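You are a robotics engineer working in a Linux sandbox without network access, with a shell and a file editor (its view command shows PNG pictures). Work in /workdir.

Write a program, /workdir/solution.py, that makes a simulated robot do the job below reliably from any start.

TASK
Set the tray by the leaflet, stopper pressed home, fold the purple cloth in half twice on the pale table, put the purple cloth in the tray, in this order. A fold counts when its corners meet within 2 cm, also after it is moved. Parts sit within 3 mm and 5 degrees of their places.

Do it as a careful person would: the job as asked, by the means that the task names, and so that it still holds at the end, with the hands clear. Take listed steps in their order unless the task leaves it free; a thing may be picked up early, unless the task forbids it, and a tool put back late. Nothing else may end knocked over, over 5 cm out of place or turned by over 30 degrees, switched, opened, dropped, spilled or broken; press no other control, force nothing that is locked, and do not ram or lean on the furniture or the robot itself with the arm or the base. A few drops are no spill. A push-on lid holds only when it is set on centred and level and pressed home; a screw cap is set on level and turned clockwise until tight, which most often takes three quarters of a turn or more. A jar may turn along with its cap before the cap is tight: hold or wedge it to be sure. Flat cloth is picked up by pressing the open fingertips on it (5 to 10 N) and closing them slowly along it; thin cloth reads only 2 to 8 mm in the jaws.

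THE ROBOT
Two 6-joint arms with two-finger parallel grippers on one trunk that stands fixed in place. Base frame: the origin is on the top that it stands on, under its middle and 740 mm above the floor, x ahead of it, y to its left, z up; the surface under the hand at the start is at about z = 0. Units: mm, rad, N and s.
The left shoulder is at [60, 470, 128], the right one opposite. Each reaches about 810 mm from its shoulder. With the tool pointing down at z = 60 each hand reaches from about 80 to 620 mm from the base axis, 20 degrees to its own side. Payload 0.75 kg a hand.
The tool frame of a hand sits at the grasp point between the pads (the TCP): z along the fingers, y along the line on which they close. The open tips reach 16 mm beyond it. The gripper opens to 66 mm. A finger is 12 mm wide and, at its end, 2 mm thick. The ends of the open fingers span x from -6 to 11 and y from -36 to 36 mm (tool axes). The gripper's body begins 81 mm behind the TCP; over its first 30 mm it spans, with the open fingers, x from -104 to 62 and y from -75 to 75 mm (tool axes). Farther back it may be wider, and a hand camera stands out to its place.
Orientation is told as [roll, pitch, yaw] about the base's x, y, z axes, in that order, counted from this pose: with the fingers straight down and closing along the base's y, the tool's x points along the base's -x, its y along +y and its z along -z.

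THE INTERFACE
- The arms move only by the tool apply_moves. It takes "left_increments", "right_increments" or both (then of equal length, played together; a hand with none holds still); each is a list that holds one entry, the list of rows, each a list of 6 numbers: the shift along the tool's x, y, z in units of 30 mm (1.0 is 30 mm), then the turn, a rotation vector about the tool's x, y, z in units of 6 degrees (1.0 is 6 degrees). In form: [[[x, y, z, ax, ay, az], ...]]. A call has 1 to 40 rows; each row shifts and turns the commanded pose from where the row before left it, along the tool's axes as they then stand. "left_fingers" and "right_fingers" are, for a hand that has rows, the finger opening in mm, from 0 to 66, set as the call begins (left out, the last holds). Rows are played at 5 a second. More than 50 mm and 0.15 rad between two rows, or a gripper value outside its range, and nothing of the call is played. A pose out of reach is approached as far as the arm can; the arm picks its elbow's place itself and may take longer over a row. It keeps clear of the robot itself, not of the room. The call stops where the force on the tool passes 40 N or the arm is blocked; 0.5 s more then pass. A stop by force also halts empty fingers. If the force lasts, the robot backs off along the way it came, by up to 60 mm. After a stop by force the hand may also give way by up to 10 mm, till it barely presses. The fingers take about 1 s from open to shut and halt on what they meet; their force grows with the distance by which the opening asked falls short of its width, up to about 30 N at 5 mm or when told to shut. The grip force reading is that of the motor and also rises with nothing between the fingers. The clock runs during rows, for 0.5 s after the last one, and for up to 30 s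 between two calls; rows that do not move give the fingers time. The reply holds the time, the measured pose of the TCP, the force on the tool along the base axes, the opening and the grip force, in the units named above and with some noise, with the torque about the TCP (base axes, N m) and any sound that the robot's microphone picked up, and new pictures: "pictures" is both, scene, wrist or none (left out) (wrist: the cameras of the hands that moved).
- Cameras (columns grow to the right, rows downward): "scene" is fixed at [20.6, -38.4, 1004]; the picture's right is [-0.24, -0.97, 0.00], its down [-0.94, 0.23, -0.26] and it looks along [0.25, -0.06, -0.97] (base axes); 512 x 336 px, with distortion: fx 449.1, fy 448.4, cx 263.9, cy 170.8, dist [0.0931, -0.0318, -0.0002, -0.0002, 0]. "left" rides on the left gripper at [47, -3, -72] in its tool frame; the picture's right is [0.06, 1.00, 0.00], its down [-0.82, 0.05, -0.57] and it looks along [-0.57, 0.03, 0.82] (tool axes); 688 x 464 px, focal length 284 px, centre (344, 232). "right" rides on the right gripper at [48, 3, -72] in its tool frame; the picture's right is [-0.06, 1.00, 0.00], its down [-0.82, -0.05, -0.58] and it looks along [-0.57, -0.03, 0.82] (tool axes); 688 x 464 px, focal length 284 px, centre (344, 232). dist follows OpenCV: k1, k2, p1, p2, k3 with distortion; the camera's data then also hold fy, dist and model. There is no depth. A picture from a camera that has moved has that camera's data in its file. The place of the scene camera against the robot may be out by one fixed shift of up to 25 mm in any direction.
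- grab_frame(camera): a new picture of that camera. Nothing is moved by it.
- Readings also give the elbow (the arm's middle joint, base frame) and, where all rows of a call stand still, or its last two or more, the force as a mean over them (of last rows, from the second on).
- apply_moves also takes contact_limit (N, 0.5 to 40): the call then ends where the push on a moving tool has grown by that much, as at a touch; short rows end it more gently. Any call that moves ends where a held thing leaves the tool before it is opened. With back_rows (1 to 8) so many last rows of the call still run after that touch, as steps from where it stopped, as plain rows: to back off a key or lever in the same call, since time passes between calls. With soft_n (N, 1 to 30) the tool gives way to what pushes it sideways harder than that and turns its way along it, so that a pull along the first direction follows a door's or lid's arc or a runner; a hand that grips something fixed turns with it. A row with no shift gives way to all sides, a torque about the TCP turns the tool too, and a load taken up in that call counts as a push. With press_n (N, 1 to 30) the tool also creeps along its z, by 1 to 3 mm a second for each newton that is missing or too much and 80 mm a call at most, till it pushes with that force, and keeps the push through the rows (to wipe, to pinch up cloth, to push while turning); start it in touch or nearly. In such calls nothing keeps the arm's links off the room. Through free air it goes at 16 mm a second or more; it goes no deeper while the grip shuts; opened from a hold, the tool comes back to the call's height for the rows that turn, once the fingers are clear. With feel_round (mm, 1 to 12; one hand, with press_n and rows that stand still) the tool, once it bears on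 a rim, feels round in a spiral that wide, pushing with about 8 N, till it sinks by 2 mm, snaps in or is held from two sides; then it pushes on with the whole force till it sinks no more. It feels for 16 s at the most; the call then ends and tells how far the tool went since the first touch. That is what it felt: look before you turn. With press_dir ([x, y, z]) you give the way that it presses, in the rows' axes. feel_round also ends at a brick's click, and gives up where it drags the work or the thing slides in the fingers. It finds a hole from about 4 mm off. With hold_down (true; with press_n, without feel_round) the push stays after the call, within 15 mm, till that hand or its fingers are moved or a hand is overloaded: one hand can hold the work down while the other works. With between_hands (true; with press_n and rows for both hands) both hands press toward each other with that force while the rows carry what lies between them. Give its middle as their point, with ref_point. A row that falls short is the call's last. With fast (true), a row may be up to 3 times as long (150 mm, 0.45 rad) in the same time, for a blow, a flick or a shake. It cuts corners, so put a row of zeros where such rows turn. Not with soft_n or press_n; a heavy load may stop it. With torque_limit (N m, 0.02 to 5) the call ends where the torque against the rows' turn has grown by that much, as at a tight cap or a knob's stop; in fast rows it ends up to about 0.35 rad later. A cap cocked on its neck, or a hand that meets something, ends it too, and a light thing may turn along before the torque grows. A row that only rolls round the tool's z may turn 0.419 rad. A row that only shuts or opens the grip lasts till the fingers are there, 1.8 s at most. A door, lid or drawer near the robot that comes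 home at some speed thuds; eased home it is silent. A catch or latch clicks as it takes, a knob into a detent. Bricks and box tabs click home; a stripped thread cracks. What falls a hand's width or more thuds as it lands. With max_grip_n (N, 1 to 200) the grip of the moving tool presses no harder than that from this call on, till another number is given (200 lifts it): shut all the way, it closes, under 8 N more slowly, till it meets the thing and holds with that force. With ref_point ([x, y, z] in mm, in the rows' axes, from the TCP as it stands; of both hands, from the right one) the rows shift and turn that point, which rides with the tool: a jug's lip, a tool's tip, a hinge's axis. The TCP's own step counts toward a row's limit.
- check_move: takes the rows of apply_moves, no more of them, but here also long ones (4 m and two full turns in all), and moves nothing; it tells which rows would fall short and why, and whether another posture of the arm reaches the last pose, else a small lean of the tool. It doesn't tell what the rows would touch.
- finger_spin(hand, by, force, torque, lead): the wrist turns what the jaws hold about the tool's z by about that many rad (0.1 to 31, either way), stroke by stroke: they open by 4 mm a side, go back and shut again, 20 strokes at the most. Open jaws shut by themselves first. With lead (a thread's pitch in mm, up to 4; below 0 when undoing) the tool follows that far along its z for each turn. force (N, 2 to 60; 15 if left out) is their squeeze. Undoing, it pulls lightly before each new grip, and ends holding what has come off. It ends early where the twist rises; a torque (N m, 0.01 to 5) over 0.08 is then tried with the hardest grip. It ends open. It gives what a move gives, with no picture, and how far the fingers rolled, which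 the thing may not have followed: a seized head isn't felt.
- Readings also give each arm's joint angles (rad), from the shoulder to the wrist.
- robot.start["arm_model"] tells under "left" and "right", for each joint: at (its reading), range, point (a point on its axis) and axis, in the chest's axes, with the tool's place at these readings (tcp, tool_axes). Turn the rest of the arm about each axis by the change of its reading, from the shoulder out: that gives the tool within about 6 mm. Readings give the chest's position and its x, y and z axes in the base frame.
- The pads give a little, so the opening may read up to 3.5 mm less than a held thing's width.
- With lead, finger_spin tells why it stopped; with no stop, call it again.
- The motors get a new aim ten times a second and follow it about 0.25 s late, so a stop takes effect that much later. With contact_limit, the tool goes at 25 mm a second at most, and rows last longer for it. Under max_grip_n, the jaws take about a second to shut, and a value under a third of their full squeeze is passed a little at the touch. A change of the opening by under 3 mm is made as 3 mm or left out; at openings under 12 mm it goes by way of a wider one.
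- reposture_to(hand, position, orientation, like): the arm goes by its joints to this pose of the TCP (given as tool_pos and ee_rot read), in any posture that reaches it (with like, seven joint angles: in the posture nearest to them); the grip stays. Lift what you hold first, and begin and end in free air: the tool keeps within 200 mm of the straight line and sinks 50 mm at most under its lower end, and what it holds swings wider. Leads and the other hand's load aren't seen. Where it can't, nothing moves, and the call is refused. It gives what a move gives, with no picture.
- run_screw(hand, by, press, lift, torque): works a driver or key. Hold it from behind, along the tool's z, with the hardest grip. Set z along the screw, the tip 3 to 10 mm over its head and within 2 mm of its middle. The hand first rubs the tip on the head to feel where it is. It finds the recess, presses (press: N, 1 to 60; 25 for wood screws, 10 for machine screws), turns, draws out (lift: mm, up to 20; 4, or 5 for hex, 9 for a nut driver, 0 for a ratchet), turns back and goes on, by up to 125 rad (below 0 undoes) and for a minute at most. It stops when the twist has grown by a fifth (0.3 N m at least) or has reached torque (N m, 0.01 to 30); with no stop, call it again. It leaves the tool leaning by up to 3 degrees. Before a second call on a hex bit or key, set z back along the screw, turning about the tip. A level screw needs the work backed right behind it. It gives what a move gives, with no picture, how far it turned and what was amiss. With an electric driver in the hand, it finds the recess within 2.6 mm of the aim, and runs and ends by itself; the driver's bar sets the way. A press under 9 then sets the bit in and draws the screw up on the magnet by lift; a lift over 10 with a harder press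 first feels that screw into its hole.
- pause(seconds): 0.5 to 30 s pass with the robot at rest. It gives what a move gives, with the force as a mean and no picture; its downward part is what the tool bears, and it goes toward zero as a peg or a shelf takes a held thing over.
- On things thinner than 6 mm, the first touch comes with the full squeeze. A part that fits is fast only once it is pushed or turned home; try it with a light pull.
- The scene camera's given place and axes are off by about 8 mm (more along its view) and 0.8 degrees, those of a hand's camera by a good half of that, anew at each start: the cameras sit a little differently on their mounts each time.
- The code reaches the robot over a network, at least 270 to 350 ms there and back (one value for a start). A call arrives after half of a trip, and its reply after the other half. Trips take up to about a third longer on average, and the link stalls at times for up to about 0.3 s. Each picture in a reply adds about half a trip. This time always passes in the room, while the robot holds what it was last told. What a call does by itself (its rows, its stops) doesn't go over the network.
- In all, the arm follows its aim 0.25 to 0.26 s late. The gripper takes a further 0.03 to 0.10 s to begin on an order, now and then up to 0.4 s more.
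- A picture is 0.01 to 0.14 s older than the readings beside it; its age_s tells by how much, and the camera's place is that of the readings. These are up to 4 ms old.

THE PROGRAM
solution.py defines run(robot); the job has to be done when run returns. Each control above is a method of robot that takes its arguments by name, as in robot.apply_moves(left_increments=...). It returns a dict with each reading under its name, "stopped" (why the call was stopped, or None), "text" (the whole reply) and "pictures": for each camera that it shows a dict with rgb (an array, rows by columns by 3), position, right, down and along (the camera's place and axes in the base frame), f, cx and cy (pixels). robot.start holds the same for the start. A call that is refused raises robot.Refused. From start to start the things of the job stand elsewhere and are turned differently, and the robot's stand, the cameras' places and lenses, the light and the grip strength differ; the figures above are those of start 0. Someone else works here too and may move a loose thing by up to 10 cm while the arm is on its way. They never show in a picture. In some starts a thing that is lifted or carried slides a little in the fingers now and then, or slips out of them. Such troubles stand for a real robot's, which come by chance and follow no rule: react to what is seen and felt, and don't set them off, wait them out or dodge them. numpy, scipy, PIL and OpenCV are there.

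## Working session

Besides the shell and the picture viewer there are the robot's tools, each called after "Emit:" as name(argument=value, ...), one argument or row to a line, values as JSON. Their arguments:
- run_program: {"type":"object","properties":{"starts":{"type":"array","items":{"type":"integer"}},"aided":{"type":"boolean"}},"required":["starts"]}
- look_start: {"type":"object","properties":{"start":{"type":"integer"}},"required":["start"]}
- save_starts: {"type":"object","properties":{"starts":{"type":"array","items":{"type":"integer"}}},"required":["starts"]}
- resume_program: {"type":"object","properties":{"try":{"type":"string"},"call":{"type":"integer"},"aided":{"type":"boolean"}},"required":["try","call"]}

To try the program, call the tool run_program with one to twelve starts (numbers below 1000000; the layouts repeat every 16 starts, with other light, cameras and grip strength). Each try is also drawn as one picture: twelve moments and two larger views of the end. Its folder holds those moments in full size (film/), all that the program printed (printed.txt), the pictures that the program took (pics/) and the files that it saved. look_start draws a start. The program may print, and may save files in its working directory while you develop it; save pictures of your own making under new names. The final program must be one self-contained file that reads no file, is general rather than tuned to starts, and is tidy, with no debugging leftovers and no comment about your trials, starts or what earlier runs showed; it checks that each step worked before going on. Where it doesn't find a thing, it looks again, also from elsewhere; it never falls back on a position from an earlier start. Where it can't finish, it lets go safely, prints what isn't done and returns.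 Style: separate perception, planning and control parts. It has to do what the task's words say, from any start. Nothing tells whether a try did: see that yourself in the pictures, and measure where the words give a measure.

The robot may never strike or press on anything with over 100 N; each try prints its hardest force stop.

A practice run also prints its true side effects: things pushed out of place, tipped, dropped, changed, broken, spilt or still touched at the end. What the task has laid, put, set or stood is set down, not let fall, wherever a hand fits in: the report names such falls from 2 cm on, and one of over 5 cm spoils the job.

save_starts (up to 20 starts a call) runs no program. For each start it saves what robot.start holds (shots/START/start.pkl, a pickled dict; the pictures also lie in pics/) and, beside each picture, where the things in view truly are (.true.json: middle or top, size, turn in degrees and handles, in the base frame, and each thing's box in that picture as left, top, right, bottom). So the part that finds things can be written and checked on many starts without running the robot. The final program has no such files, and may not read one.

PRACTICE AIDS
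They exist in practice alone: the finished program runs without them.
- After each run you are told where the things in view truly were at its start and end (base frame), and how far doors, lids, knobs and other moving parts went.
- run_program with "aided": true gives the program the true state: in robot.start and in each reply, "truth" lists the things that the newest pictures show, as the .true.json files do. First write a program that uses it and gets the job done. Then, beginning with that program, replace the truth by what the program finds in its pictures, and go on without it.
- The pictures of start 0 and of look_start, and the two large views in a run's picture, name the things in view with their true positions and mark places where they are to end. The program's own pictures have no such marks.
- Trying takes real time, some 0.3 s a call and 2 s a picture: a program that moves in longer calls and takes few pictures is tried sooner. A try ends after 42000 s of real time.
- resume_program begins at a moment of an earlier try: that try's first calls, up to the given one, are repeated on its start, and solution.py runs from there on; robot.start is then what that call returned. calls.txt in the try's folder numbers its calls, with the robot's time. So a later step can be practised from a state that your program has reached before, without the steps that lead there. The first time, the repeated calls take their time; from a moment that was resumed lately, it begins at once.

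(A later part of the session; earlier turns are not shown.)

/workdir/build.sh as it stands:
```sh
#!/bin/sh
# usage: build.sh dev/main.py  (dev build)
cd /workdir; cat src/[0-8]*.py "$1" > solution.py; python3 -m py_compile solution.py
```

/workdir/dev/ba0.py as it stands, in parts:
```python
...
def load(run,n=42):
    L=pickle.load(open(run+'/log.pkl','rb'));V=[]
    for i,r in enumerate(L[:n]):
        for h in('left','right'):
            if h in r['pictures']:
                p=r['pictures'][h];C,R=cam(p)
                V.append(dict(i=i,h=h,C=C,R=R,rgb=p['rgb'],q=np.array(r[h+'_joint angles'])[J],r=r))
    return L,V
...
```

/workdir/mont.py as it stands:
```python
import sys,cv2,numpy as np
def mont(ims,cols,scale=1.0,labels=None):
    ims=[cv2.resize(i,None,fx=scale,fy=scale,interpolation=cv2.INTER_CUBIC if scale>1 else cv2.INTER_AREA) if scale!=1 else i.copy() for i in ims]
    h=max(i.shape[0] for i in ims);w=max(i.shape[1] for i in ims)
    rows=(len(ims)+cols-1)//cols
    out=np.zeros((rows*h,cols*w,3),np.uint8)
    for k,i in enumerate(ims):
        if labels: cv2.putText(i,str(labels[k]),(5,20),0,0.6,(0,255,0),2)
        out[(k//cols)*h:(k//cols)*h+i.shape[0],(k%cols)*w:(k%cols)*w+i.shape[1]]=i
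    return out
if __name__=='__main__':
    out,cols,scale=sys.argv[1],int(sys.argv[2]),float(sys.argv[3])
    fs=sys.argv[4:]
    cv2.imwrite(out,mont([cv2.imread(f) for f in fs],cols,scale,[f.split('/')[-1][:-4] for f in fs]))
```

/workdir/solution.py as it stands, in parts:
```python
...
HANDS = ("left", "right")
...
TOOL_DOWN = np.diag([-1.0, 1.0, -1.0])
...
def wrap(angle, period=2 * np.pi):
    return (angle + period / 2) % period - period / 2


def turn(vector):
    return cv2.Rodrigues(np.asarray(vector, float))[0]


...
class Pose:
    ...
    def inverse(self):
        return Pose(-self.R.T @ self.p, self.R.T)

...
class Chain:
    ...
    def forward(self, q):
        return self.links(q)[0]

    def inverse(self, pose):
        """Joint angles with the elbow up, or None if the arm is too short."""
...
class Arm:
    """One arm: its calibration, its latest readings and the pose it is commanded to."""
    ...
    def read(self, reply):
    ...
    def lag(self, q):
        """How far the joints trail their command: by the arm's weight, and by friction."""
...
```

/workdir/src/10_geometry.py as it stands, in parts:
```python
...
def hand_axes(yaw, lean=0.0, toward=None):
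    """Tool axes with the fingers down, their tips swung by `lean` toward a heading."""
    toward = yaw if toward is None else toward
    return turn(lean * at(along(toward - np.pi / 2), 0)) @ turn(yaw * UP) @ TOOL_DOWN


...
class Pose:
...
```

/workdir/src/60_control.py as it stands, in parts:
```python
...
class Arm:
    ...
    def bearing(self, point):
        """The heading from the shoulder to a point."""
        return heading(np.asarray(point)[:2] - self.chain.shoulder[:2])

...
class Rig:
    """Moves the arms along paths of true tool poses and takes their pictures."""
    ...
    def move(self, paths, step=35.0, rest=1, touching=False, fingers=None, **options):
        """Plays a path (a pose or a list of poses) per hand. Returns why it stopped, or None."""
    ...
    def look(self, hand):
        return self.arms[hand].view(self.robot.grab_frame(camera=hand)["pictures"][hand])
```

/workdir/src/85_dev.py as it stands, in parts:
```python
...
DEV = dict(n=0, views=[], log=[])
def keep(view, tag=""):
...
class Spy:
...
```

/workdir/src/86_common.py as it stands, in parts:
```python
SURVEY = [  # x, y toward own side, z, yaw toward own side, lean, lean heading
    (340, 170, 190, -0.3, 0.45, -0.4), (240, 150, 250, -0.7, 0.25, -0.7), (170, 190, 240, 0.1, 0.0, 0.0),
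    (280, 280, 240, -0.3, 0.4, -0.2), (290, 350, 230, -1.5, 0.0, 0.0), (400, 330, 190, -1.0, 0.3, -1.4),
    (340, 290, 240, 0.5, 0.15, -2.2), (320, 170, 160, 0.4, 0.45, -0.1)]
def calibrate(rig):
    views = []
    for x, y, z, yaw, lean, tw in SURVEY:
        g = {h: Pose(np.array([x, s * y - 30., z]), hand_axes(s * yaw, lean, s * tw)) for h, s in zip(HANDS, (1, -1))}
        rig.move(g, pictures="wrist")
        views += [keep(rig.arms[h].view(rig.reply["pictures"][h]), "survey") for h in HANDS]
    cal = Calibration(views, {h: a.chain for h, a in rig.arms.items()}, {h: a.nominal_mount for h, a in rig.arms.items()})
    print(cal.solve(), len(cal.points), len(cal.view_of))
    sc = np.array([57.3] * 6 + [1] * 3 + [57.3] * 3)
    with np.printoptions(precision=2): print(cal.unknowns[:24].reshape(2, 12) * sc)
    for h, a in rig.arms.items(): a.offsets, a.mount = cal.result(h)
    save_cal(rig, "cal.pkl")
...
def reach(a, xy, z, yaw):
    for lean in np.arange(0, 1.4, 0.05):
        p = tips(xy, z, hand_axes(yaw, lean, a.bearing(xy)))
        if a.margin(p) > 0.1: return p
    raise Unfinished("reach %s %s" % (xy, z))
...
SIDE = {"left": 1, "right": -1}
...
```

View /workdir/v/a.png

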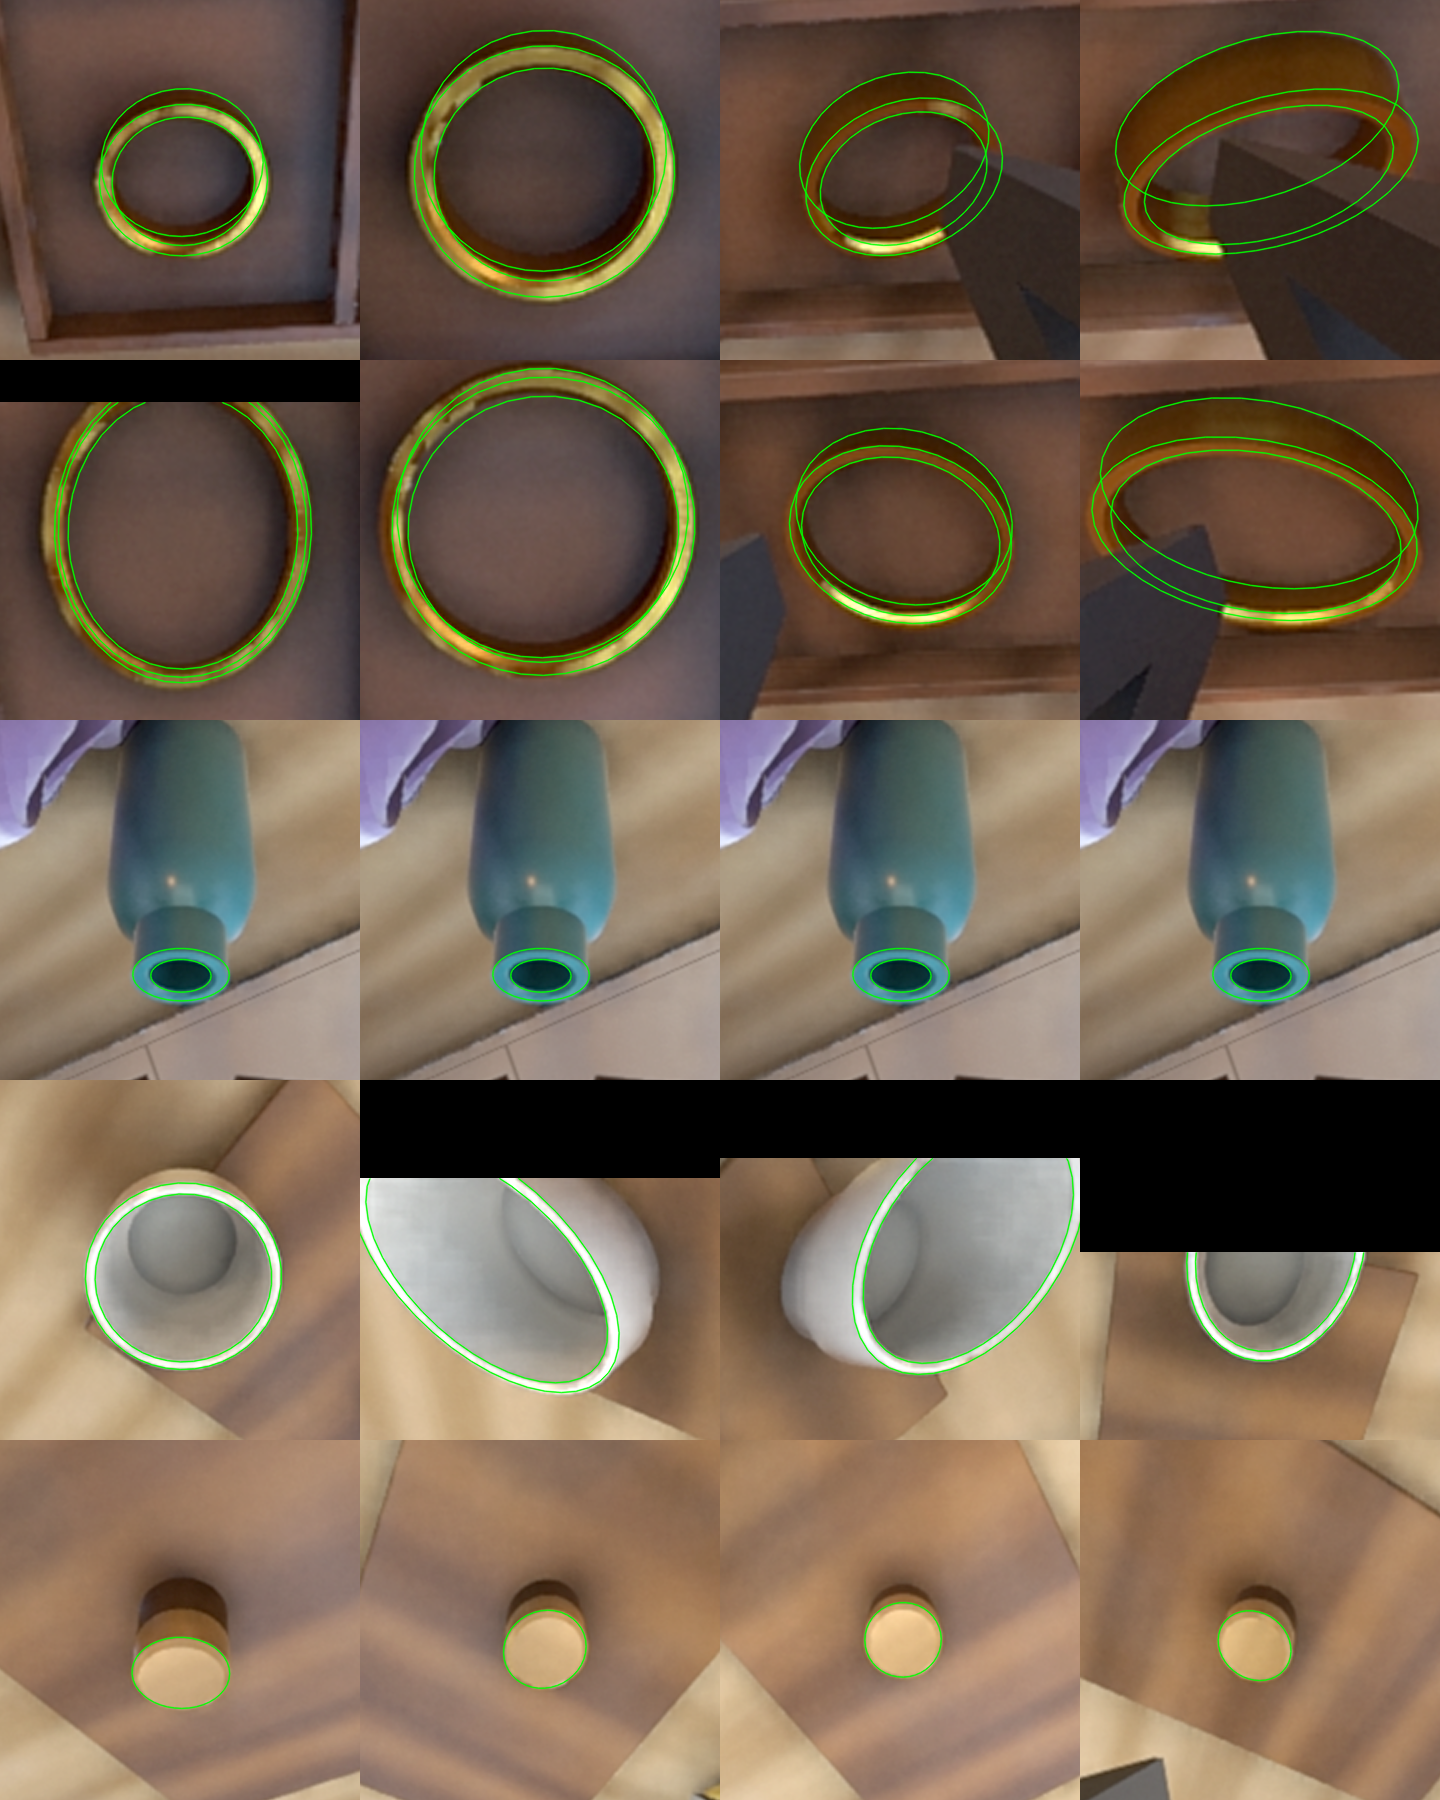

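```bash
cd /workdir
cat > dev/e15.py <<'EOF'
def run(robot):
    robot = Spy(robot); rig = Rig(robot); L, Rr = rig.arms["left"], rig.arms["right"]
    calibrate(rig)
    T = DEV["truth"]
    for name in ("teal flask", "dipping bowl", "cork stopper"):
        if name not in T: continue
        p = np.array(T[name]["centre"][:2]); b = L.bearing(p)
        try: rig.move({"left": reach(L, p, 130, b), "right": Pose(np.array([330, -400 + 30 * len(name) - 330, 150]), hand_axes(0.1 * len(name) - 1.1))}, rest=3); keep(rig.look("left"), name[-5:].strip()); keep(rig.look("right"), "tray")
        except Unfinished as e: print(e)
EOF
sed -i 's/    print(cal.solve(), len(cal.points), len(cal.view_of))/    print(cal.solve(), len(cal.points), len(cal.view_of), cal.doubt[:, 3:5].max(0) * 1000)/; /with np.printoptions(precision=2): print(cal.unknowns/d' src/86_common.py; ./build.sh dev/e15.py
```

```text
(no output)
```

Emit:
run_program(
  starts=[0,1,5,7,10,15],
  aided=true,
)

```text
start 0: the program crashed; ended at 8 s after 3 calls; force stops 0; side effects: none; picture: runs/026_start0/film.png
truly, at the start (base frame, mm): compress tray middle [320.0, -365.0, 11.0], turned -94.0 degrees; teal flask middle [435.0, 15.0, 36.0], turned 173.0 degrees; dipping bowl middle [394.0, 180.0, 25.0], turned 92.0 degrees; cork stopper middle [317.0, 234.0, 21.0], turned -66.0 degrees; purple cloth middle [379.0, -25.0, 21.0], its own corners [[407.0, 13.0, 3.0], [388.0, -100.0, 1.0], [336.0, 37.0, 21.0], [369.0, 97.0, 2.0]], 22% lying open; pale table top [335.0, -60.0, 0.0], turned -90.0 degrees; tray top [324.0, -320.0, 8.0], turned -94.0 degrees; leaflet middle [593.0, -53.0, 133.0], turned -95.0 degrees; small board middle [308.0, 230.0, 10.0], turned -66.0 degrees;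 yellow t-shirt middle [324.0, 445.0, 35.0], its own corners (two of the hem, then the upper outer ends) [[263.0, 443.0, 2.0], [320.0, 448.0, 1.0], [357.0, 352.0, 1.0], [280.0, 516.0, 1.0]], the middle of its top edge [407.0, 431.0, 2.0], 19% lying open
truly, at the end (base frame, mm): compress tray middle [320.0, -365.0, 11.0], turned -94.0 degrees; teal flask middle [435.0, 15.0, 36.0], turned 173.0 degrees; dipping bowl middle [394.0, 180.0, 25.0], turned 92.0 degrees; cork stopper middle [317.0, 234.0, 21.0], turned -66.0 degrees; purple cloth middle [379.0, -25.0, 21.0], its own corners [[407.0, 13.0, 3.0], [388.0, -100.0, 1.0], [336.0, 37.0, 21.0], [369.0, 97.0, 2.0]], 22% lying open; pale table top [335.0, -60.0, 0.0], turned -90.0 degrees; tray top [324.0, -320.0, 8.0], turned -94.0 degrees; small board middle [308.0, 230.0, 10.0], turned -66.0 degrees; yellow t-shirt middle [324.0, 445.0, 35.0], its own corners (two of the hem, then the upper outer ends) [[263.0, 443.0, 2.0], [320.0, 448.0, 1.0], [357.0, 352.0, 1.0], [280.0, 516.0, 1.0]], the middle of its top edge [407.0, 431.0, 2.0], 19% lying open
Traceback (most recent call last):
  File "solution.py", line 927, in run
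    calibrate(rig)
    ~~~~~~~~~^^^^^
  File "solution.py", line 755, in calibrate
    rig.move(g, pictures="wrist")
    ~~~~~~~~^^^^^^^^^^^^^^^^^^^^^
  File "solution.py", line 667, in move
    commands = {hand: self.arms[hand].commands_for(poses)
                      ~~~~~~~~~~~~~~~~~~~~~~~~~~~~^^^^^^^
  File "solution.py", line 567, in commands_for
    raise Unfinished(f"the {self.name} hand cannot reach {np.round(pose.p)}")
<run_path>.Unfinished: the right hand cannot reach [ 264. -297.  240.]

start 1: the program crashed; ended at 8 s after 3 calls; force stops 0; side effects: none; picture: runs/026_start1/film.png
truly, at the start (base frame, mm): compress tray middle [357.0, -372.0, 11.0], turned -82.0 degrees; teal flask middle [449.0, 25.0, 36.0], turned 4.0 degrees; dipping bowl middle [330.0, 74.0, 21.0], turned -16.0 degrees; cork stopper middle [321.0, 239.0, 21.0], turned -88.0 degrees; purple cloth middle [376.0, -6.0, 21.0], its own corners [[395.0, 30.0, 1.0], [414.0, -93.0, 1.0], [374.0, 37.0, 5.0], [337.0, 88.0, 49.0]], 23% lying open; pale table top [335.0, -60.0, 0.0], turned -90.0 degrees; tray top [351.0, -327.0, 8.0], turned -82.0 degrees; small board middle [311.0, 238.0, 10.0], turned -88.0 degrees; leaflet middle [615.0, -41.0, 133.0], turned -91.0 degrees; yellow t-shirt middle [324.0, 445.0, 35.0], its own corners (two of the hem, then the upper outer ends) [[263.0, 443.0, 2.0], [320.0, 448.0, 1.0], [357.0, 352.0, 1.0], [280.0, 516.0, 1.0]], the middle of its top edge [407.0, 431.0, 2.0], 19% lying open
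truly, at the end (base frame, mm): compress tray middle [357.0, -372.0, 11.0], turned -82.0 degrees; teal flask middle [449.0, 25.0, 36.0], turned 4.0 degrees; dipping bowl middle [330.0, 74.0, 21.0], turned -16.0 degrees; cork stopper middle [321.0, 239.0, 21.0], turned -88.0 degrees; purple cloth middle [376.0, -6.0, 21.0], its own corners [[395.0, 30.0, 1.0], [414.0, -93.0, 1.0], [374.0, 37.0, 5.0], [337.0, 88.0, 49.0]], 23% lying open; pale table top [335.0, -60.0, 0.0], turned -90.0 degrees; tray top [351.0, -327.0, 8.0], turned -82.0 degrees; small board middle [311.0, 238.0, 10.0], turned -88.0 degrees; yellow t-shirt middle [324.0, 445.0, 35.0], its own corners (two of the hem, then the upper outer ends) [[263.0, 443.0, 2.0], [320.0, 448.0, 1.0], [357.0, 352.0, 1.0], [280.0, 516.0, 1.0]], the middle of its top edge [407.0, 431.0, 2.0], 19% lying open
Traceback (most recent call last):
  File "solution.py", line 927, in run
    calibrate(rig)
    ~~~~~~~~~^^^^^
  File "solution.py", line 755, in calibrate
    rig.move(g, pictures="wrist")
    ~~~~~~~~^^^^^^^^^^^^^^^^^^^^^
  File "solution.py", line 667, in move
    commands = {hand: self.arms[hand].commands_for(poses)
                      ~~~~~~~~~~~~~~~~~~~~~~~~~~~~^^^^^^^
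  File "solution.py", line 567, in commands_for
    raise Unfinished(f"the {self.name} hand cannot reach {np.round(pose.p)}")
<run_path>.Unfinished: the right hand cannot reach [ 264. -297.  240.]

start 5: the program crashed; ended at 9 s after 3 calls; force stops 0; side effects: none; picture: runs/026_start5/film.png
truly, at the start (base frame, mm): compress tray middle [355.0, -409.0, 11.0], turned -110.0 degrees; teal flask middle [234.0, 309.0, 18.0], turned -9.0 degrees; dipping bowl middle [447.0, -65.0, 21.0], turned -150.0 degrees; cork stopper middle [306.0, 185.0, 21.0], turned -99.0 degrees; purple cloth middle [298.0, -55.0, 18.0], its own corners [[336.0, -20.0, 2.0], [343.0, -150.0, 1.0], [275.0, 8.0, 34.0], [270.0, 65.0, 4.0]], 24% lying open; pale table top [335.0, -110.0, 0.0], turned -90.0 degrees; tray top [370.0, -367.0, 8.0], turned -110.0 degrees; small board middle [296.0, 187.0, 10.0], turned -99.0 degrees; leaflet middle [620.0, -110.0, 133.0], turned -90.0 degrees; yellow t-shirt middle [323.0, 395.0, 34.0], its own corners (two of the hem, then the upper outer ends) [[263.0, 393.0, 2.0], [320.0, 398.0, 1.0], [357.0, 302.0, 1.0], [280.0, 466.0, 1.0]], the middle of its top edge [407.0, 381.0, 2.0], 19% lying open
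truly, at the end (base frame, mm): compress tray middle [355.0, -409.0, 11.0], turned -110.0 degrees; teal flask middle [234.0, 309.0, 18.0], turned -9.0 degrees; dipping bowl middle [447.0, -65.0, 21.0], turned -150.0 degrees; cork stopper middle [306.0, 185.0, 21.0], turned -99.0 degrees; purple cloth middle [298.0, -55.0, 18.0], its own corners [[336.0, -20.0, 2.0], [343.0, -150.0, 1.0], [275.0, 8.0, 34.0], [270.0, 65.0, 4.0]], 24% lying open; tray top [370.0, -367.0, 8.0], turned -110.0 degrees; small board middle [296.0, 187.0, 10.0], turned -99.0 degrees; yellow t-shirt middle [323.0, 395.0, 34.0], its own corners (two of the hem, then the upper outer ends) [[263.0, 393.0, 2.0], [320.0, 398.0, 1.0], [357.0, 302.0, 1.0], [280.0, 466.0, 1.0]], the middle of its top edge [407.0, 381.0, 2.0], 19% lying open
Traceback (most recent call last):
  File "solution.py", line 927, in run
    calibrate(rig)
    ~~~~~~~~~^^^^^
  File "solution.py", line 755, in calibrate
    rig.move(g, pictures="wrist")
    ~~~~~~~~^^^^^^^^^^^^^^^^^^^^^
  File "solution.py", line 667, in move
    commands = {hand: self.arms[hand].commands_for(poses)
                      ~~~~~~~~~~~~~~~~~~~~~~~~~~~~^^^^^^^
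  File "solution.py", line 567, in commands_for
    raise Unfinished(f"the {self.name} hand cannot reach {np.round(pose.p)}")
<run_path>.Unfinished: the right hand cannot reach [ 264. -297.  240.]

start 7: the program crashed; ended at 9 s after 3 calls; force stops 0; side effects: none; picture: runs/026_start7/film.png
truly, at the start (base frame, mm): compress tray middle [285.0, -337.0, 11.0], turned -76.0 degrees; teal flask middle [334.0, 143.0, 36.0], turned 156.0 degrees; dipping bowl middle [170.0, 300.0, 29.0], turned 126.0 degrees; cork stopper middle [282.0, 287.0, 21.0], turned -84.0 degrees; purple cloth middle [329.0, 91.0, 20.0], its own corners [[357.0, 130.0, 1.0], [363.0, 2.0, 1.0], [303.0, 122.0, 20.0], [353.0, 172.0, 35.0]], 28% lying open; pale table top [285.0, -10.0, 0.0], turned -90.0 degrees; tray top [274.0, -294.0, 8.0], turned -76.0 degrees; small board middle [272.0, 286.0, 10.0], turned -84.0 degrees; leaflet middle [574.0, -13.0, 133.0], turned -91.0 degrees; yellow t-shirt middle [274.0, 495.0, 35.0], its own corners (two of the hem, then the upper outer ends) [[213.0, 493.0, 2.0], [270.0, 498.0, 1.0], [307.0, 402.0, 1.0], [230.0, 566.0, 1.0]], the middle of its top edge [357.0, 481.0, 2.0], 19% lying open
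truly, at the end (base frame, mm): compress tray middle [285.0, -337.0, 11.0], turned -76.0 degrees; teal flask middle [334.0, 143.0, 36.0], turned 156.0 degrees; dipping bowl middle [170.0, 300.0, 29.0], turned 126.0 degrees; cork stopper middle [282.0, 287.0, 21.0], turned -84.0 degrees; purple cloth middle [329.0, 91.0, 20.0], its own corners [[357.0, 130.0, 1.0], [363.0, 2.0, 1.0], [303.0, 122.0, 20.0], [353.0, 172.0, 35.0]], 28% lying open; pale table top [285.0, -10.0, 0.0], turned -90.0 degrees; tray top [274.0, -294.0, 8.0], turned -76.0 degrees; small board middle [272.0, 286.0, 10.0], turned -84.0 degrees; yellow t-shirt middle [274.0, 495.0, 35.0], its own corners (two of the hem, then the upper outer ends) [[213.0, 493.0, 2.0], [270.0, 498.0, 1.0], [307.0, 402.0, 1.0], [230.0, 566.0, 1.0]], the middle of its top edge [357.0, 481.0, 2.0], 19% lying open
Traceback (most recent call last):
  File "solution.py", line 927, in run
    calibrate(rig)
    ~~~~~~~~~^^^^^
  File "solution.py", line 755, in calibrate
    rig.move(g, pictures="wrist")
    ~~~~~~~~^^^^^^^^^^^^^^^^^^^^^
  File "solution.py", line 667, in move
    commands = {hand: self.arms[hand].commands_for(poses)
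                      ~~~~~~~~~~~~~~~~~~~~~~~~~~~~^^^^^^^
  File "solution.py", line 567, in commands_for
    raise Unfinished(f"the {self.name} hand cannot reach {np.round(pose.p)}")
<run_path>.Unfinished: the right hand cannot reach [ 264. -297.  240.]

start 10: the program crashed; ended at 9 s after 3 calls; force stops 0; side effects: none; picture: runs/026_start10/film.png
truly, at the start (base frame, mm): compress tray middle [357.0, -367.0, 11.0], turned -71.0 degrees; teal flask middle [387.0, 315.0, 44.0], turned -94.0 degrees; dipping bowl middle [319.0, 86.0, 21.0], turned -27.0 degrees; cork stopper middle [326.0, 250.0, 21.0], turned -77.0 degrees; purple cloth middle [381.0, -8.0, 21.0], its own corners [[395.0, 35.0, 3.0], [408.0, -83.0, 1.0], [328.0, 22.0, 43.0], [338.0, 103.0, 44.0]], 21% lying open; pale table top [335.0, -60.0, 0.0], turned -90.0 degrees; tray top [343.0, -324.0, 8.0], turned -71.0 degrees; small board middle [317.0, 247.0, 10.0], turned -77.0 degrees; leaflet middle [625.0, -62.0, 133.0], turned -92.0 degrees; yellow t-shirt middle [324.0, 445.0, 35.0], its own corners (two of the hem, then the upper outer ends) [[263.0, 443.0, 2.0], [320.0, 448.0, 1.0], [357.0, 352.0, 1.0], [280.0, 516.0, 1.0]], the middle of its top edge [407.0, 431.0, 2.0], 19% lying open
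truly, at the end (base frame, mm): compress tray middle [357.0, -367.0, 11.0], turned -71.0 degrees; teal flask middle [387.0, 315.0, 44.0], turned -94.0 degrees; dipping bowl middle [319.0, 86.0, 21.0], turned -27.0 degrees; cork stopper middle [326.0, 250.0, 21.0], turned -77.0 degrees; purple cloth middle [381.0, -8.0, 21.0], its own corners [[395.0, 35.0, 3.0], [408.0, -83.0, 1.0], [328.0, 22.0, 43.0], [338.0, 103.0, 44.0]], 21% lying open; tray top [343.0, -324.0, 8.0], turned -71.0 degrees; small board middle [317.0, 247.0, 10.0], turned -77.0 degrees; yellow t-shirt middle [324.0, 445.0, 35.0], its own corners (two of the hem, then the upper outer ends) [[263.0, 443.0, 2.0], [320.0, 448.0, 1.0], [357.0, 352.0, 1.0], [280.0, 516.0, 1.0]], the middle of its top edge [407.0, 431.0, 2.0], 19% lying open
Traceback (most recent call last):
  File "solution.py", line 927, in run
    calibrate(rig)
    ~~~~~~~~~^^^^^
  File "solution.py", line 755, in calibrate
    rig.move(g, pictures="wrist")
    ~~~~~~~~^^^^^^^^^^^^^^^^^^^^^
  File "solution.py", line 667, in move
    commands = {hand: self.arms[hand].commands_for(poses)
                      ~~~~~~~~~~~~~~~~~~~~~~~~~~~~^^^^^^^
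  File "solution.py", line 567, in commands_for
    raise Unfinished(f"the {self.name} hand cannot reach {np.round(pose.p)}")
<run_path>.Unfinished: the right hand cannot reach [ 264. -297.  240.]

start 15: the program crashed; ended at 8 s after 3 calls; force stops 0; side effects: none; picture: runs/026_start15/film.png
truly, at the start (base frame, mm): compress tray middle [310.0, -362.0, 11.0], turned -79.0 degrees; teal flask middle [472.0, -31.0, 17.0], turned 67.0 degrees; dipping bowl middle [206.0, 246.0, 29.0], turned -36.0 degrees; cork stopper middle [314.0, 233.0, 21.0], turned -93.0 degrees; purple cloth middle [367.0, 41.0, 19.0], its own corners [[376.0, 73.0, 1.0], [347.0, -47.0, 13.0], [302.0, -66.0, 1.0], [290.0, 110.0, 1.0]], 31% lying open; pale table top [335.0, -60.0, 0.0], turned -90.0 degrees; tray top [301.0, -318.0, 8.0], turned -79.0 degrees; small board middle [304.0, 233.0, 10.0], turned -93.0 degrees; yellow t-shirt middle [323.0, 445.0, 35.0], its own corners (two of the hem, then the upper outer ends) [[262.0, 443.0, 2.0], [320.0, 448.0, 1.0], [357.0, 352.0, 1.0], [280.0, 516.0, 1.0]], the middle of its top edge [407.0, 431.0, 2.0], 19% lying open; leaflet middle [634.0, -87.0, 133.0], turned -90.0 degrees
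truly, at the end (base frame, mm): compress tray middle [310.0, -362.0, 11.0], turned -79.0 degrees; teal flask middle [472.0, -31.0, 17.0], turned 67.0 degrees; dipping bowl middle [206.0, 246.0, 29.0], turned -36.0 degrees; cork stopper middle [314.0, 233.0, 21.0], turned -93.0 degrees; purple cloth middle [367.0, 41.0, 19.0], its own corners [[376.0, 73.0, 1.0], [347.0, -47.0, 13.0], [302.0, -66.0, 1.0], [290.0, 110.0, 1.0]], 31% lying open; tray top [301.0, -318.0, 8.0], turned -79.0 degrees; small board middle [304.0, 233.0, 10.0], turned -93.0 degrees; yellow t-shirt middle [323.0, 445.0, 35.0], its own corners (two of the hem, then the upper outer ends) [[262.0, 443.0, 2.0], [320.0, 448.0, 1.0], [357.0, 352.0, 1.0], [280.0, 516.0, 1.0]], the middle of its top edge [407.0, 431.0, 2.0], 19% lying open
Traceback (most recent call last):
  File "solution.py", line 927, in run
    calibrate(rig)
    ~~~~~~~~~^^^^^
  File "solution.py", line 755, in calibrate
    rig.move(g, pictures="wrist")
    ~~~~~~~~^^^^^^^^^^^^^^^^^^^^^
  File "solution.py", line 667, in move
    commands = {hand: self.arms[hand].commands_for(poses)
                      ~~~~~~~~~~~~~~~~~~~~~~~~~~~~^^^^^^^
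  File "solution.py", line 567, in commands_for
    raise Unfinished(f"the {self.name} hand cannot reach {np.round(pose.p)}")
<run_path>.Unfinished: the right hand cannot reach [ 264. -297.  240.]
```

```bash
cd /workdir && python3 mont.py v/a.png 4 0.65 $(for s in 0 1 5 7 10 15; do ls runs/026_start$s/d*flask*.png runs/026_start$s/d*bowl*.png; done)
```

```text
ls: cannot access 'runs/026_start0/d*flask*.png': No such file or directory
ls: cannot access 'runs/026_start0/d*bowl*.png': No such file or directory
ls: cannot access 'runs/026_start1/d*flask*.png': No such file or directory
ls: cannot access 'runs/026_start1/d*bowl*.png': No such file or directory
ls: cannot access 'runs/026_start5/d*flask*.png': No such file or directory
ls: cannot access 'runs/026_start5/d*bowl*.png': No such file or directory
ls: cannot access 'runs/026_start7/d*flask*.png': No such file or directory
ls: cannot access 'runs/026_start7/d*bowl*.png': No such file or directory
ls: cannot access 'runs/026_start10/d*flask*.png': No such file or directory
ls: cannot access 'runs/026_start10/d*bowl*.png': No such file or directory
ls: cannot access 'runs/026_start15/d*flask*.png': No such file or directory
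ls: cannot access 'runs/026_start15/d*bowl*.png': No such file or directory
Traceback (most recent call last):
  File "/workdir/mont.py", line 14, in <module>
    cv2.imwrite(out,mont([cv2.imread(f) for f in fs],cols,scale,[f.split('/')[-1][:-4] for f in fs]))
                    ~~~~^^^^^^^^^^^^^^^^^^^^^^^^^^^^^^^^^^^^^^^^^^^^^^^^^^^^^^^^^^^^^^^^^^^^^^^^^^^^
  File "/workdir/mont.py", line 4, in mont
    h=max(i.shape[0] for i in ims);w=max(i.shape[1] for i in ims)
ValueError: max() iterable argument is empty
```

View /workdir/v/a.png

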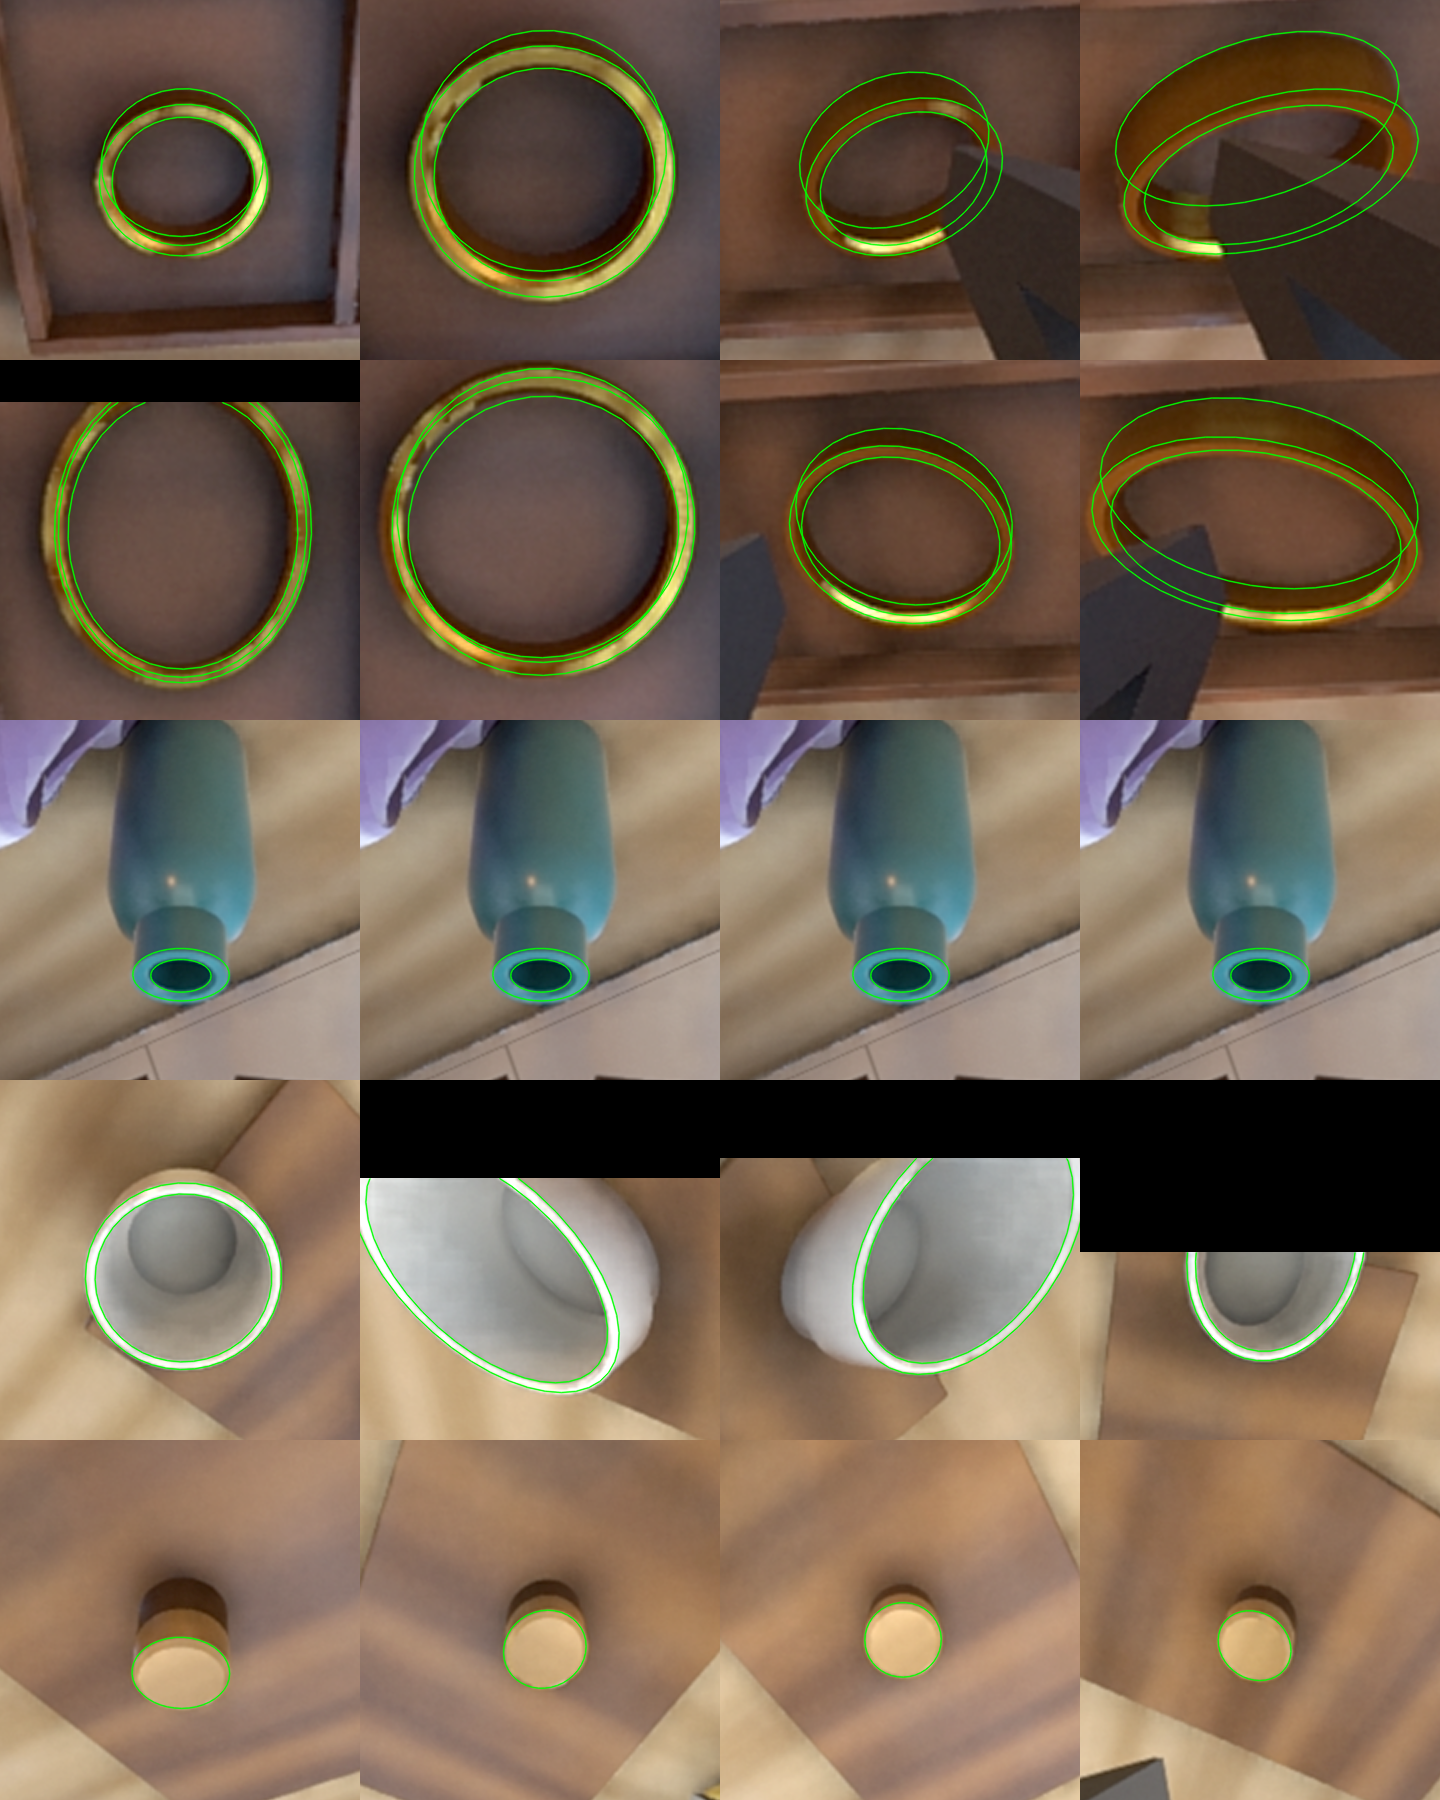

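```bash
cd /workdir && sed -i 's/(280, 280, 240, -0.3, 0.4, -0.2)/(300, 265, 240, -0.3, 0.3, -0.2)/' src/86_common.py && cat >> dev/lib.py <<'EOF'
class Mock:
    """kinematic stand-in: follows rows exactly, shows the start pictures"""
    class Refused(Exception): pass
    def __init__(s, k=0):
        s.start = pickle.load(open(f"/workdir/shots/{k}/start.pkl", "rb")); s.arms = {h: Arm(h, s.start) for h in HANDS}; s.state = dict(s.start, text="", stopped=None)
        s.cmd = {h: a.chain.forward(a.command) for h, a in s.arms.items()}; s.rows = 0
    def apply_moves(s, **kw):
        for h, a in s.arms.items():
            for r in kw.get(h + "_increments", [[]])[0]:
                r = np.array(r); assert np.linalg.norm(r[:3]) * 30 <= 50 and np.linalg.norm(r[3:]) * np.radians(6) <= .15
                s.cmd[h] = s.cmd[h] @ Pose(r[:3] * 30, turn(r[3:] * np.radians(6))); s.rows += 1
                q = a.chain.inverse(s.cmd[h]); sag, fr = a.lag(q); a.q = np.clip(a.q, q - sag - fr, q - sag + fr)
            p = a.chain.forward(a.q); s.state[h + "_tool_pos"] = p.p; s.state[h + "_ee_rot"] = Rotation.from_matrix(p.R @ TOOL_DOWN).as_euler("xyz")
            s.state[h + "_joint angles"] = np.insert(a.q, 2, 0); s.state[h + "_opening"] = max(2.0, kw.get(h + "_fingers", s.state[h + "_opening"]))
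        return dict(s.state)
    def grab_frame(s, camera): return dict(s.state)
    def pause(s, seconds): return dict(s.state)
EOF
cat > dev/t9.py <<'EOF'
exec(open('/workdir/dev/lib.py').read())
for k in range(16):
    rig = Rig(Mock(k))
    for x, y, z, yaw, lean, tw in SURVEY: rig.move({h: Pose(np.array([x, s * y - 30., z]), hand_axes(s * yaw, lean, s * tw)) for h, s in SIDE.items()})
print("ok", rig.robot.rows)
EOF
python3 dev/t9.py; cat > dev/wrap.py <<'EOF'
_run = run
def run(robot):
    import traceback
    try: _run(robot)
    except Exception as e:
        open("trace.txt", "w").write(traceback.format_exc()); print("EXC", repr(e), [f.name + ":" + str(f.lineno) for f in traceback.extract_tb(e.__traceback__)][2:])
EOF
cat > build.sh <<'EOF'
#!/bin/sh
# usage: build.sh dev/main.py  (dev build)
cd /workdir; cat src/[0-8]*.py "$1" dev/wrap.py > solution.py; python3 -m py_compile solution.py
EOF
./build.sh dev/e15.py; rm -rf runs/026*/d0*
```

```text
ok 152
```

Emit:
run_program(
  starts=[1,5,7,15],
  aided=true,
)

```text
start 1: the program ran to its end; ended at 37 s after 17 calls; force stops 0; side effects: none; picture: runs/027_start1/film.png
truly, at the start (base frame, mm): compress tray middle [357.0, -372.0, 11.0], turned -82.0 degrees; teal flask middle [449.0, 25.0, 36.0], turned 4.0 degrees; dipping bowl middle [330.0, 74.0, 21.0], turned -16.0 degrees; cork stopper middle [321.0, 239.0, 21.0], turned -88.0 degrees; purple cloth middle [376.0, -6.0, 21.0], its own corners [[395.0, 30.0, 1.0], [414.0, -93.0, 1.0], [374.0, 37.0, 5.0], [337.0, 88.0, 49.0]], 23% lying open; pale table top [335.0, -60.0, 0.0], turned -90.0 degrees; tray top [351.0, -327.0, 8.0], turned -82.0 degrees; small board middle [311.0, 238.0, 10.0], turned -88.0 degrees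; leaflet middle [615.0, -41.0, 133.0], turned -91.0 degrees; yellow t-shirt middle [324.0, 445.0, 35.0], its own corners (two of the hem, then the upper outer ends) [[263.0, 443.0, 2.0], [320.0, 448.0, 1.0], [357.0, 352.0, 1.0], [280.0, 516.0, 1.0]], the middle of its top edge [407.0, 431.0, 2.0], 19% lying open
truly, at the end (base frame, mm): compress tray middle [357.0, -372.0, 11.0], turned -82.0 degrees; teal flask middle [449.0, 25.0, 36.0], turned 4.0 degrees; dipping bowl middle [330.0, 74.0, 21.0], turned -16.0 degrees; cork stopper middle [321.0, 239.0, 21.0], turned -88.0 degrees; purple cloth middle [376.0, -6.0, 21.0], its own corners [[395.0, 30.0, 1.0], [414.0, -93.0, 1.0], [374.0, 37.0, 5.0], [337.0, 88.0, 49.0]], 23% lying open; pale table top [335.0, -60.0, 0.0], turned -90.0 degrees; tray top [351.0, -327.0, 8.0], turned -82.0 degrees; small board middle [311.0, 238.0, 10.0], turned -88.0 degrees; yellow t-shirt middle [324.0, 445.0, 35.0], its own corners (two of the hem, then the upper outer ends) [[263.0, 443.0, 2.0], [320.0, 448.0, 1.0], [357.0, 352.0, 1.0], [280.0, 516.0, 1.0]], the middle of its top edge [407.0, 431.0, 2.0], 19% lying open; leaflet middle [615.0, -41.0, 133.0], turned -91.0 degrees
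True 223 837 [0.9 2.8]

start 5: the program ran to its end; ended at 44 s after 17 calls; force stops 0; side effects: none; picture: runs/027_start5/film.png
truly, at the start (base frame, mm): compress tray middle [355.0, -409.0, 11.0], turned -110.0 degrees; teal flask middle [234.0, 309.0, 18.0], turned -9.0 degrees; dipping bowl middle [447.0, -65.0, 21.0], turned -150.0 degrees; cork stopper middle [306.0, 185.0, 21.0], turned -99.0 degrees; purple cloth middle [298.0, -55.0, 18.0], its own corners [[336.0, -20.0, 2.0], [343.0, -150.0, 1.0], [275.0, 8.0, 34.0], [270.0, 65.0, 4.0]], 24% lying open; pale table top [335.0, -110.0, 0.0], turned -90.0 degrees; tray top [370.0, -367.0, 8.0], turned -110.0 degrees; small board middle [296.0, 187.0, 10.0], turned -99.0 degrees; leaflet middle [620.0, -110.0, 133.0], turned -90.0 degrees; yellow t-shirt middle [323.0, 395.0, 34.0], its own corners (two of the hem, then the upper outer ends) [[263.0, 393.0, 2.0], [320.0, 398.0, 1.0], [357.0, 302.0, 1.0], [280.0, 466.0, 1.0]], the middle of its top edge [407.0, 381.0, 2.0], 19% lying open
truly, at the end (base frame, mm): compress tray middle [355.0, -409.0, 11.0], turned -110.0 degrees; teal flask middle [234.0, 309.0, 18.0], turned -9.0 degrees; dipping bowl middle [447.0, -65.0, 21.0], turned -150.0 degrees; cork stopper middle [306.0, 185.0, 21.0], turned -99.0 degrees; purple cloth middle [298.0, -55.0, 18.0], its own corners [[336.0, -20.0, 2.0], [343.0, -150.0, 1.0], [275.0, 8.0, 34.0], [270.0, 65.0, 4.0]], 24% lying open; tray top [370.0, -367.0, 8.0], turned -110.0 degrees; small board middle [296.0, 187.0, 10.0], turned -99.0 degrees; yellow t-shirt middle [323.0, 395.0, 34.0], its own corners (two of the hem, then the upper outer ends) [[263.0, 393.0, 2.0], [320.0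, 398.0, 1.0], [357.0, 302.0, 1.0], [280.0, 466.0, 1.0]], the middle of its top edge [407.0, 381.0, 2.0], 19% lying open; leaflet middle [620.0, -110.0, 133.0], turned -90.0 degrees
True 269 943 [0.9 2.7]

start 7: the program ran to its end; ended at 38 s after 14 calls; force stops 0; side effects: none; picture: runs/027_start7/film.png
truly, at the start (base frame, mm): compress tray middle [285.0, -337.0, 11.0], turned -76.0 degrees; teal flask middle [334.0, 143.0, 36.0], turned 156.0 degrees; dipping bowl middle [170.0, 300.0, 29.0], turned 126.0 degrees; cork stopper middle [282.0, 287.0, 21.0], turned -84.0 degrees; purple cloth middle [329.0, 91.0, 20.0], its own corners [[357.0, 130.0, 1.0], [363.0, 2.0, 1.0], [303.0, 122.0, 20.0], [353.0, 172.0, 35.0]], 28% lying open; pale table top [285.0, -10.0, 0.0], turned -90.0 degrees; tray top [274.0, -294.0, 8.0], turned -76.0 degrees; small board middle [272.0, 286.0, 10.0], turned -84.0 degrees; leaflet middle [574.0, -13.0, 133.0], turned -91.0 degrees; yellow t-shirt middle [274.0, 495.0, 35.0], its own corners (two of the hem, then the upper outer ends) [[213.0, 493.0, 2.0], [270.0, 498.0, 1.0], [307.0, 402.0, 1.0], [230.0, 566.0, 1.0]], the middle of its top edge [357.0, 481.0, 2.0], 19% lying open
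truly, at the end (base frame, mm): compress tray middle [285.0, -337.0, 11.0], turned -76.0 degrees; teal flask middle [334.0, 143.0, 36.0], turned 156.0 degrees; dipping bowl middle [170.0, 300.0, 29.0], turned 126.0 degrees; cork stopper middle [282.0, 287.0, 21.0], turned -84.0 degrees; purple cloth middle [329.0, 91.0, 20.0], its own corners [[357.0, 130.0, 1.0], [363.0, 2.0, 1.0], [303.0, 122.0, 20.0], [353.0, 172.0, 35.0]], 28% lying open; pale table top [285.0, -10.0, 0.0], turned -90.0 degrees; tray top [274.0, -294.0, 8.0], turned -76.0 degrees; small board middle [272.0, 286.0, 10.0], turned -84.0 degrees; yellow t-shirt middle [274.0, 495.0, 35.0], its own corners (two of the hem, then the upper outer ends) [[213.0, 493.0, 2.0], [270.0, 498.0, 1.0], [307.0, 402.0, 1.0], [230.0, 566.0, 1.0]], the middle of its top edge [357.0, 481.0, 2.0], 19% lying open; leaflet middle [574.0, -13.0, 133.0], turned -91.0 degrees
True 271 984 [0.8 2.9]
reach [170. 300.] 130

start 15: the program ran to its end; ended at 41 s after 17 calls; force stops 0; side effects: none; picture: runs/027_start15/film.png
truly, at the start (base frame, mm): compress tray middle [310.0, -362.0, 11.0], turned -79.0 degrees; teal flask middle [472.0, -31.0, 17.0], turned 67.0 degrees; dipping bowl middle [206.0, 246.0, 29.0], turned -36.0 degrees; cork stopper middle [314.0, 233.0, 21.0], turned -93.0 degrees; purple cloth middle [367.0, 41.0, 19.0], its own corners [[376.0, 73.0, 1.0], [347.0, -47.0, 13.0], [302.0, -66.0, 1.0], [290.0, 110.0, 1.0]], 31% lying open; pale table top [335.0, -60.0, 0.0], turned -90.0 degrees; tray top [301.0, -318.0, 8.0], turned -79.0 degrees; small board middle [304.0, 233.0, 10.0], turned -93.0 degrees; yellow t-shirt middle [323.0, 445.0, 35.0], its own corners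 (two of the hem, then the upper outer ends) [[262.0, 443.0, 2.0], [320.0, 448.0, 1.0], [357.0, 352.0, 1.0], [280.0, 516.0, 1.0]], the middle of its top edge [407.0, 431.0, 2.0], 19% lying open; leaflet middle [634.0, -87.0, 133.0], turned -90.0 degrees
truly, at the end (base frame, mm): compress tray middle [310.0, -362.0, 11.0], turned -79.0 degrees; teal flask middle [472.0, -31.0, 17.0], turned 67.0 degrees; dipping bowl middle [206.0, 246.0, 29.0], turned -36.0 degrees; cork stopper middle [314.0, 233.0, 21.0], turned -93.0 degrees; purple cloth middle [367.0, 41.0, 19.0], its own corners [[376.0, 73.0, 1.0], [347.0, -47.0, 13.0], [302.0, -66.0, 1.0], [290.0, 110.0, 1.0]], 31% lying open; pale table top [335.0, -60.0, 0.0], turned -90.0 degrees; tray top [301.0, -318.0, 8.0], turned -79.0 degrees; small board middle [304.0, 233.0, 10.0], turned -93.0 degrees; yellow t-shirt middle [323.0, 445.0, 35.0], its own corners (two of the hem, then the upper outer ends) [[262.0, 443.0, 2.0], [320.0, 448.0, 1.0], [357.0, 352.0, 1.0], [280.0, 516.0, 1.0]], the middle of its top edge [407.0, 431.0, 2.0], 19% lying open; leaflet middle [634.0, -87.0, 133.0], turned -90.0 degrees
True 324 1173 [0.8 2.6]
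```

```bash
cd /workdir && rm v/a.png; python3 mont.py v/a.png 4 0.65 $(for s in 1 5 7 15; do ls runs/027_start$s/d*flask*.png runs/027_start$s/d*bowl*.png; done)
```

```text
ls: cannot access 'runs/027_start7/d*bowl*.png': No such file or directory
```

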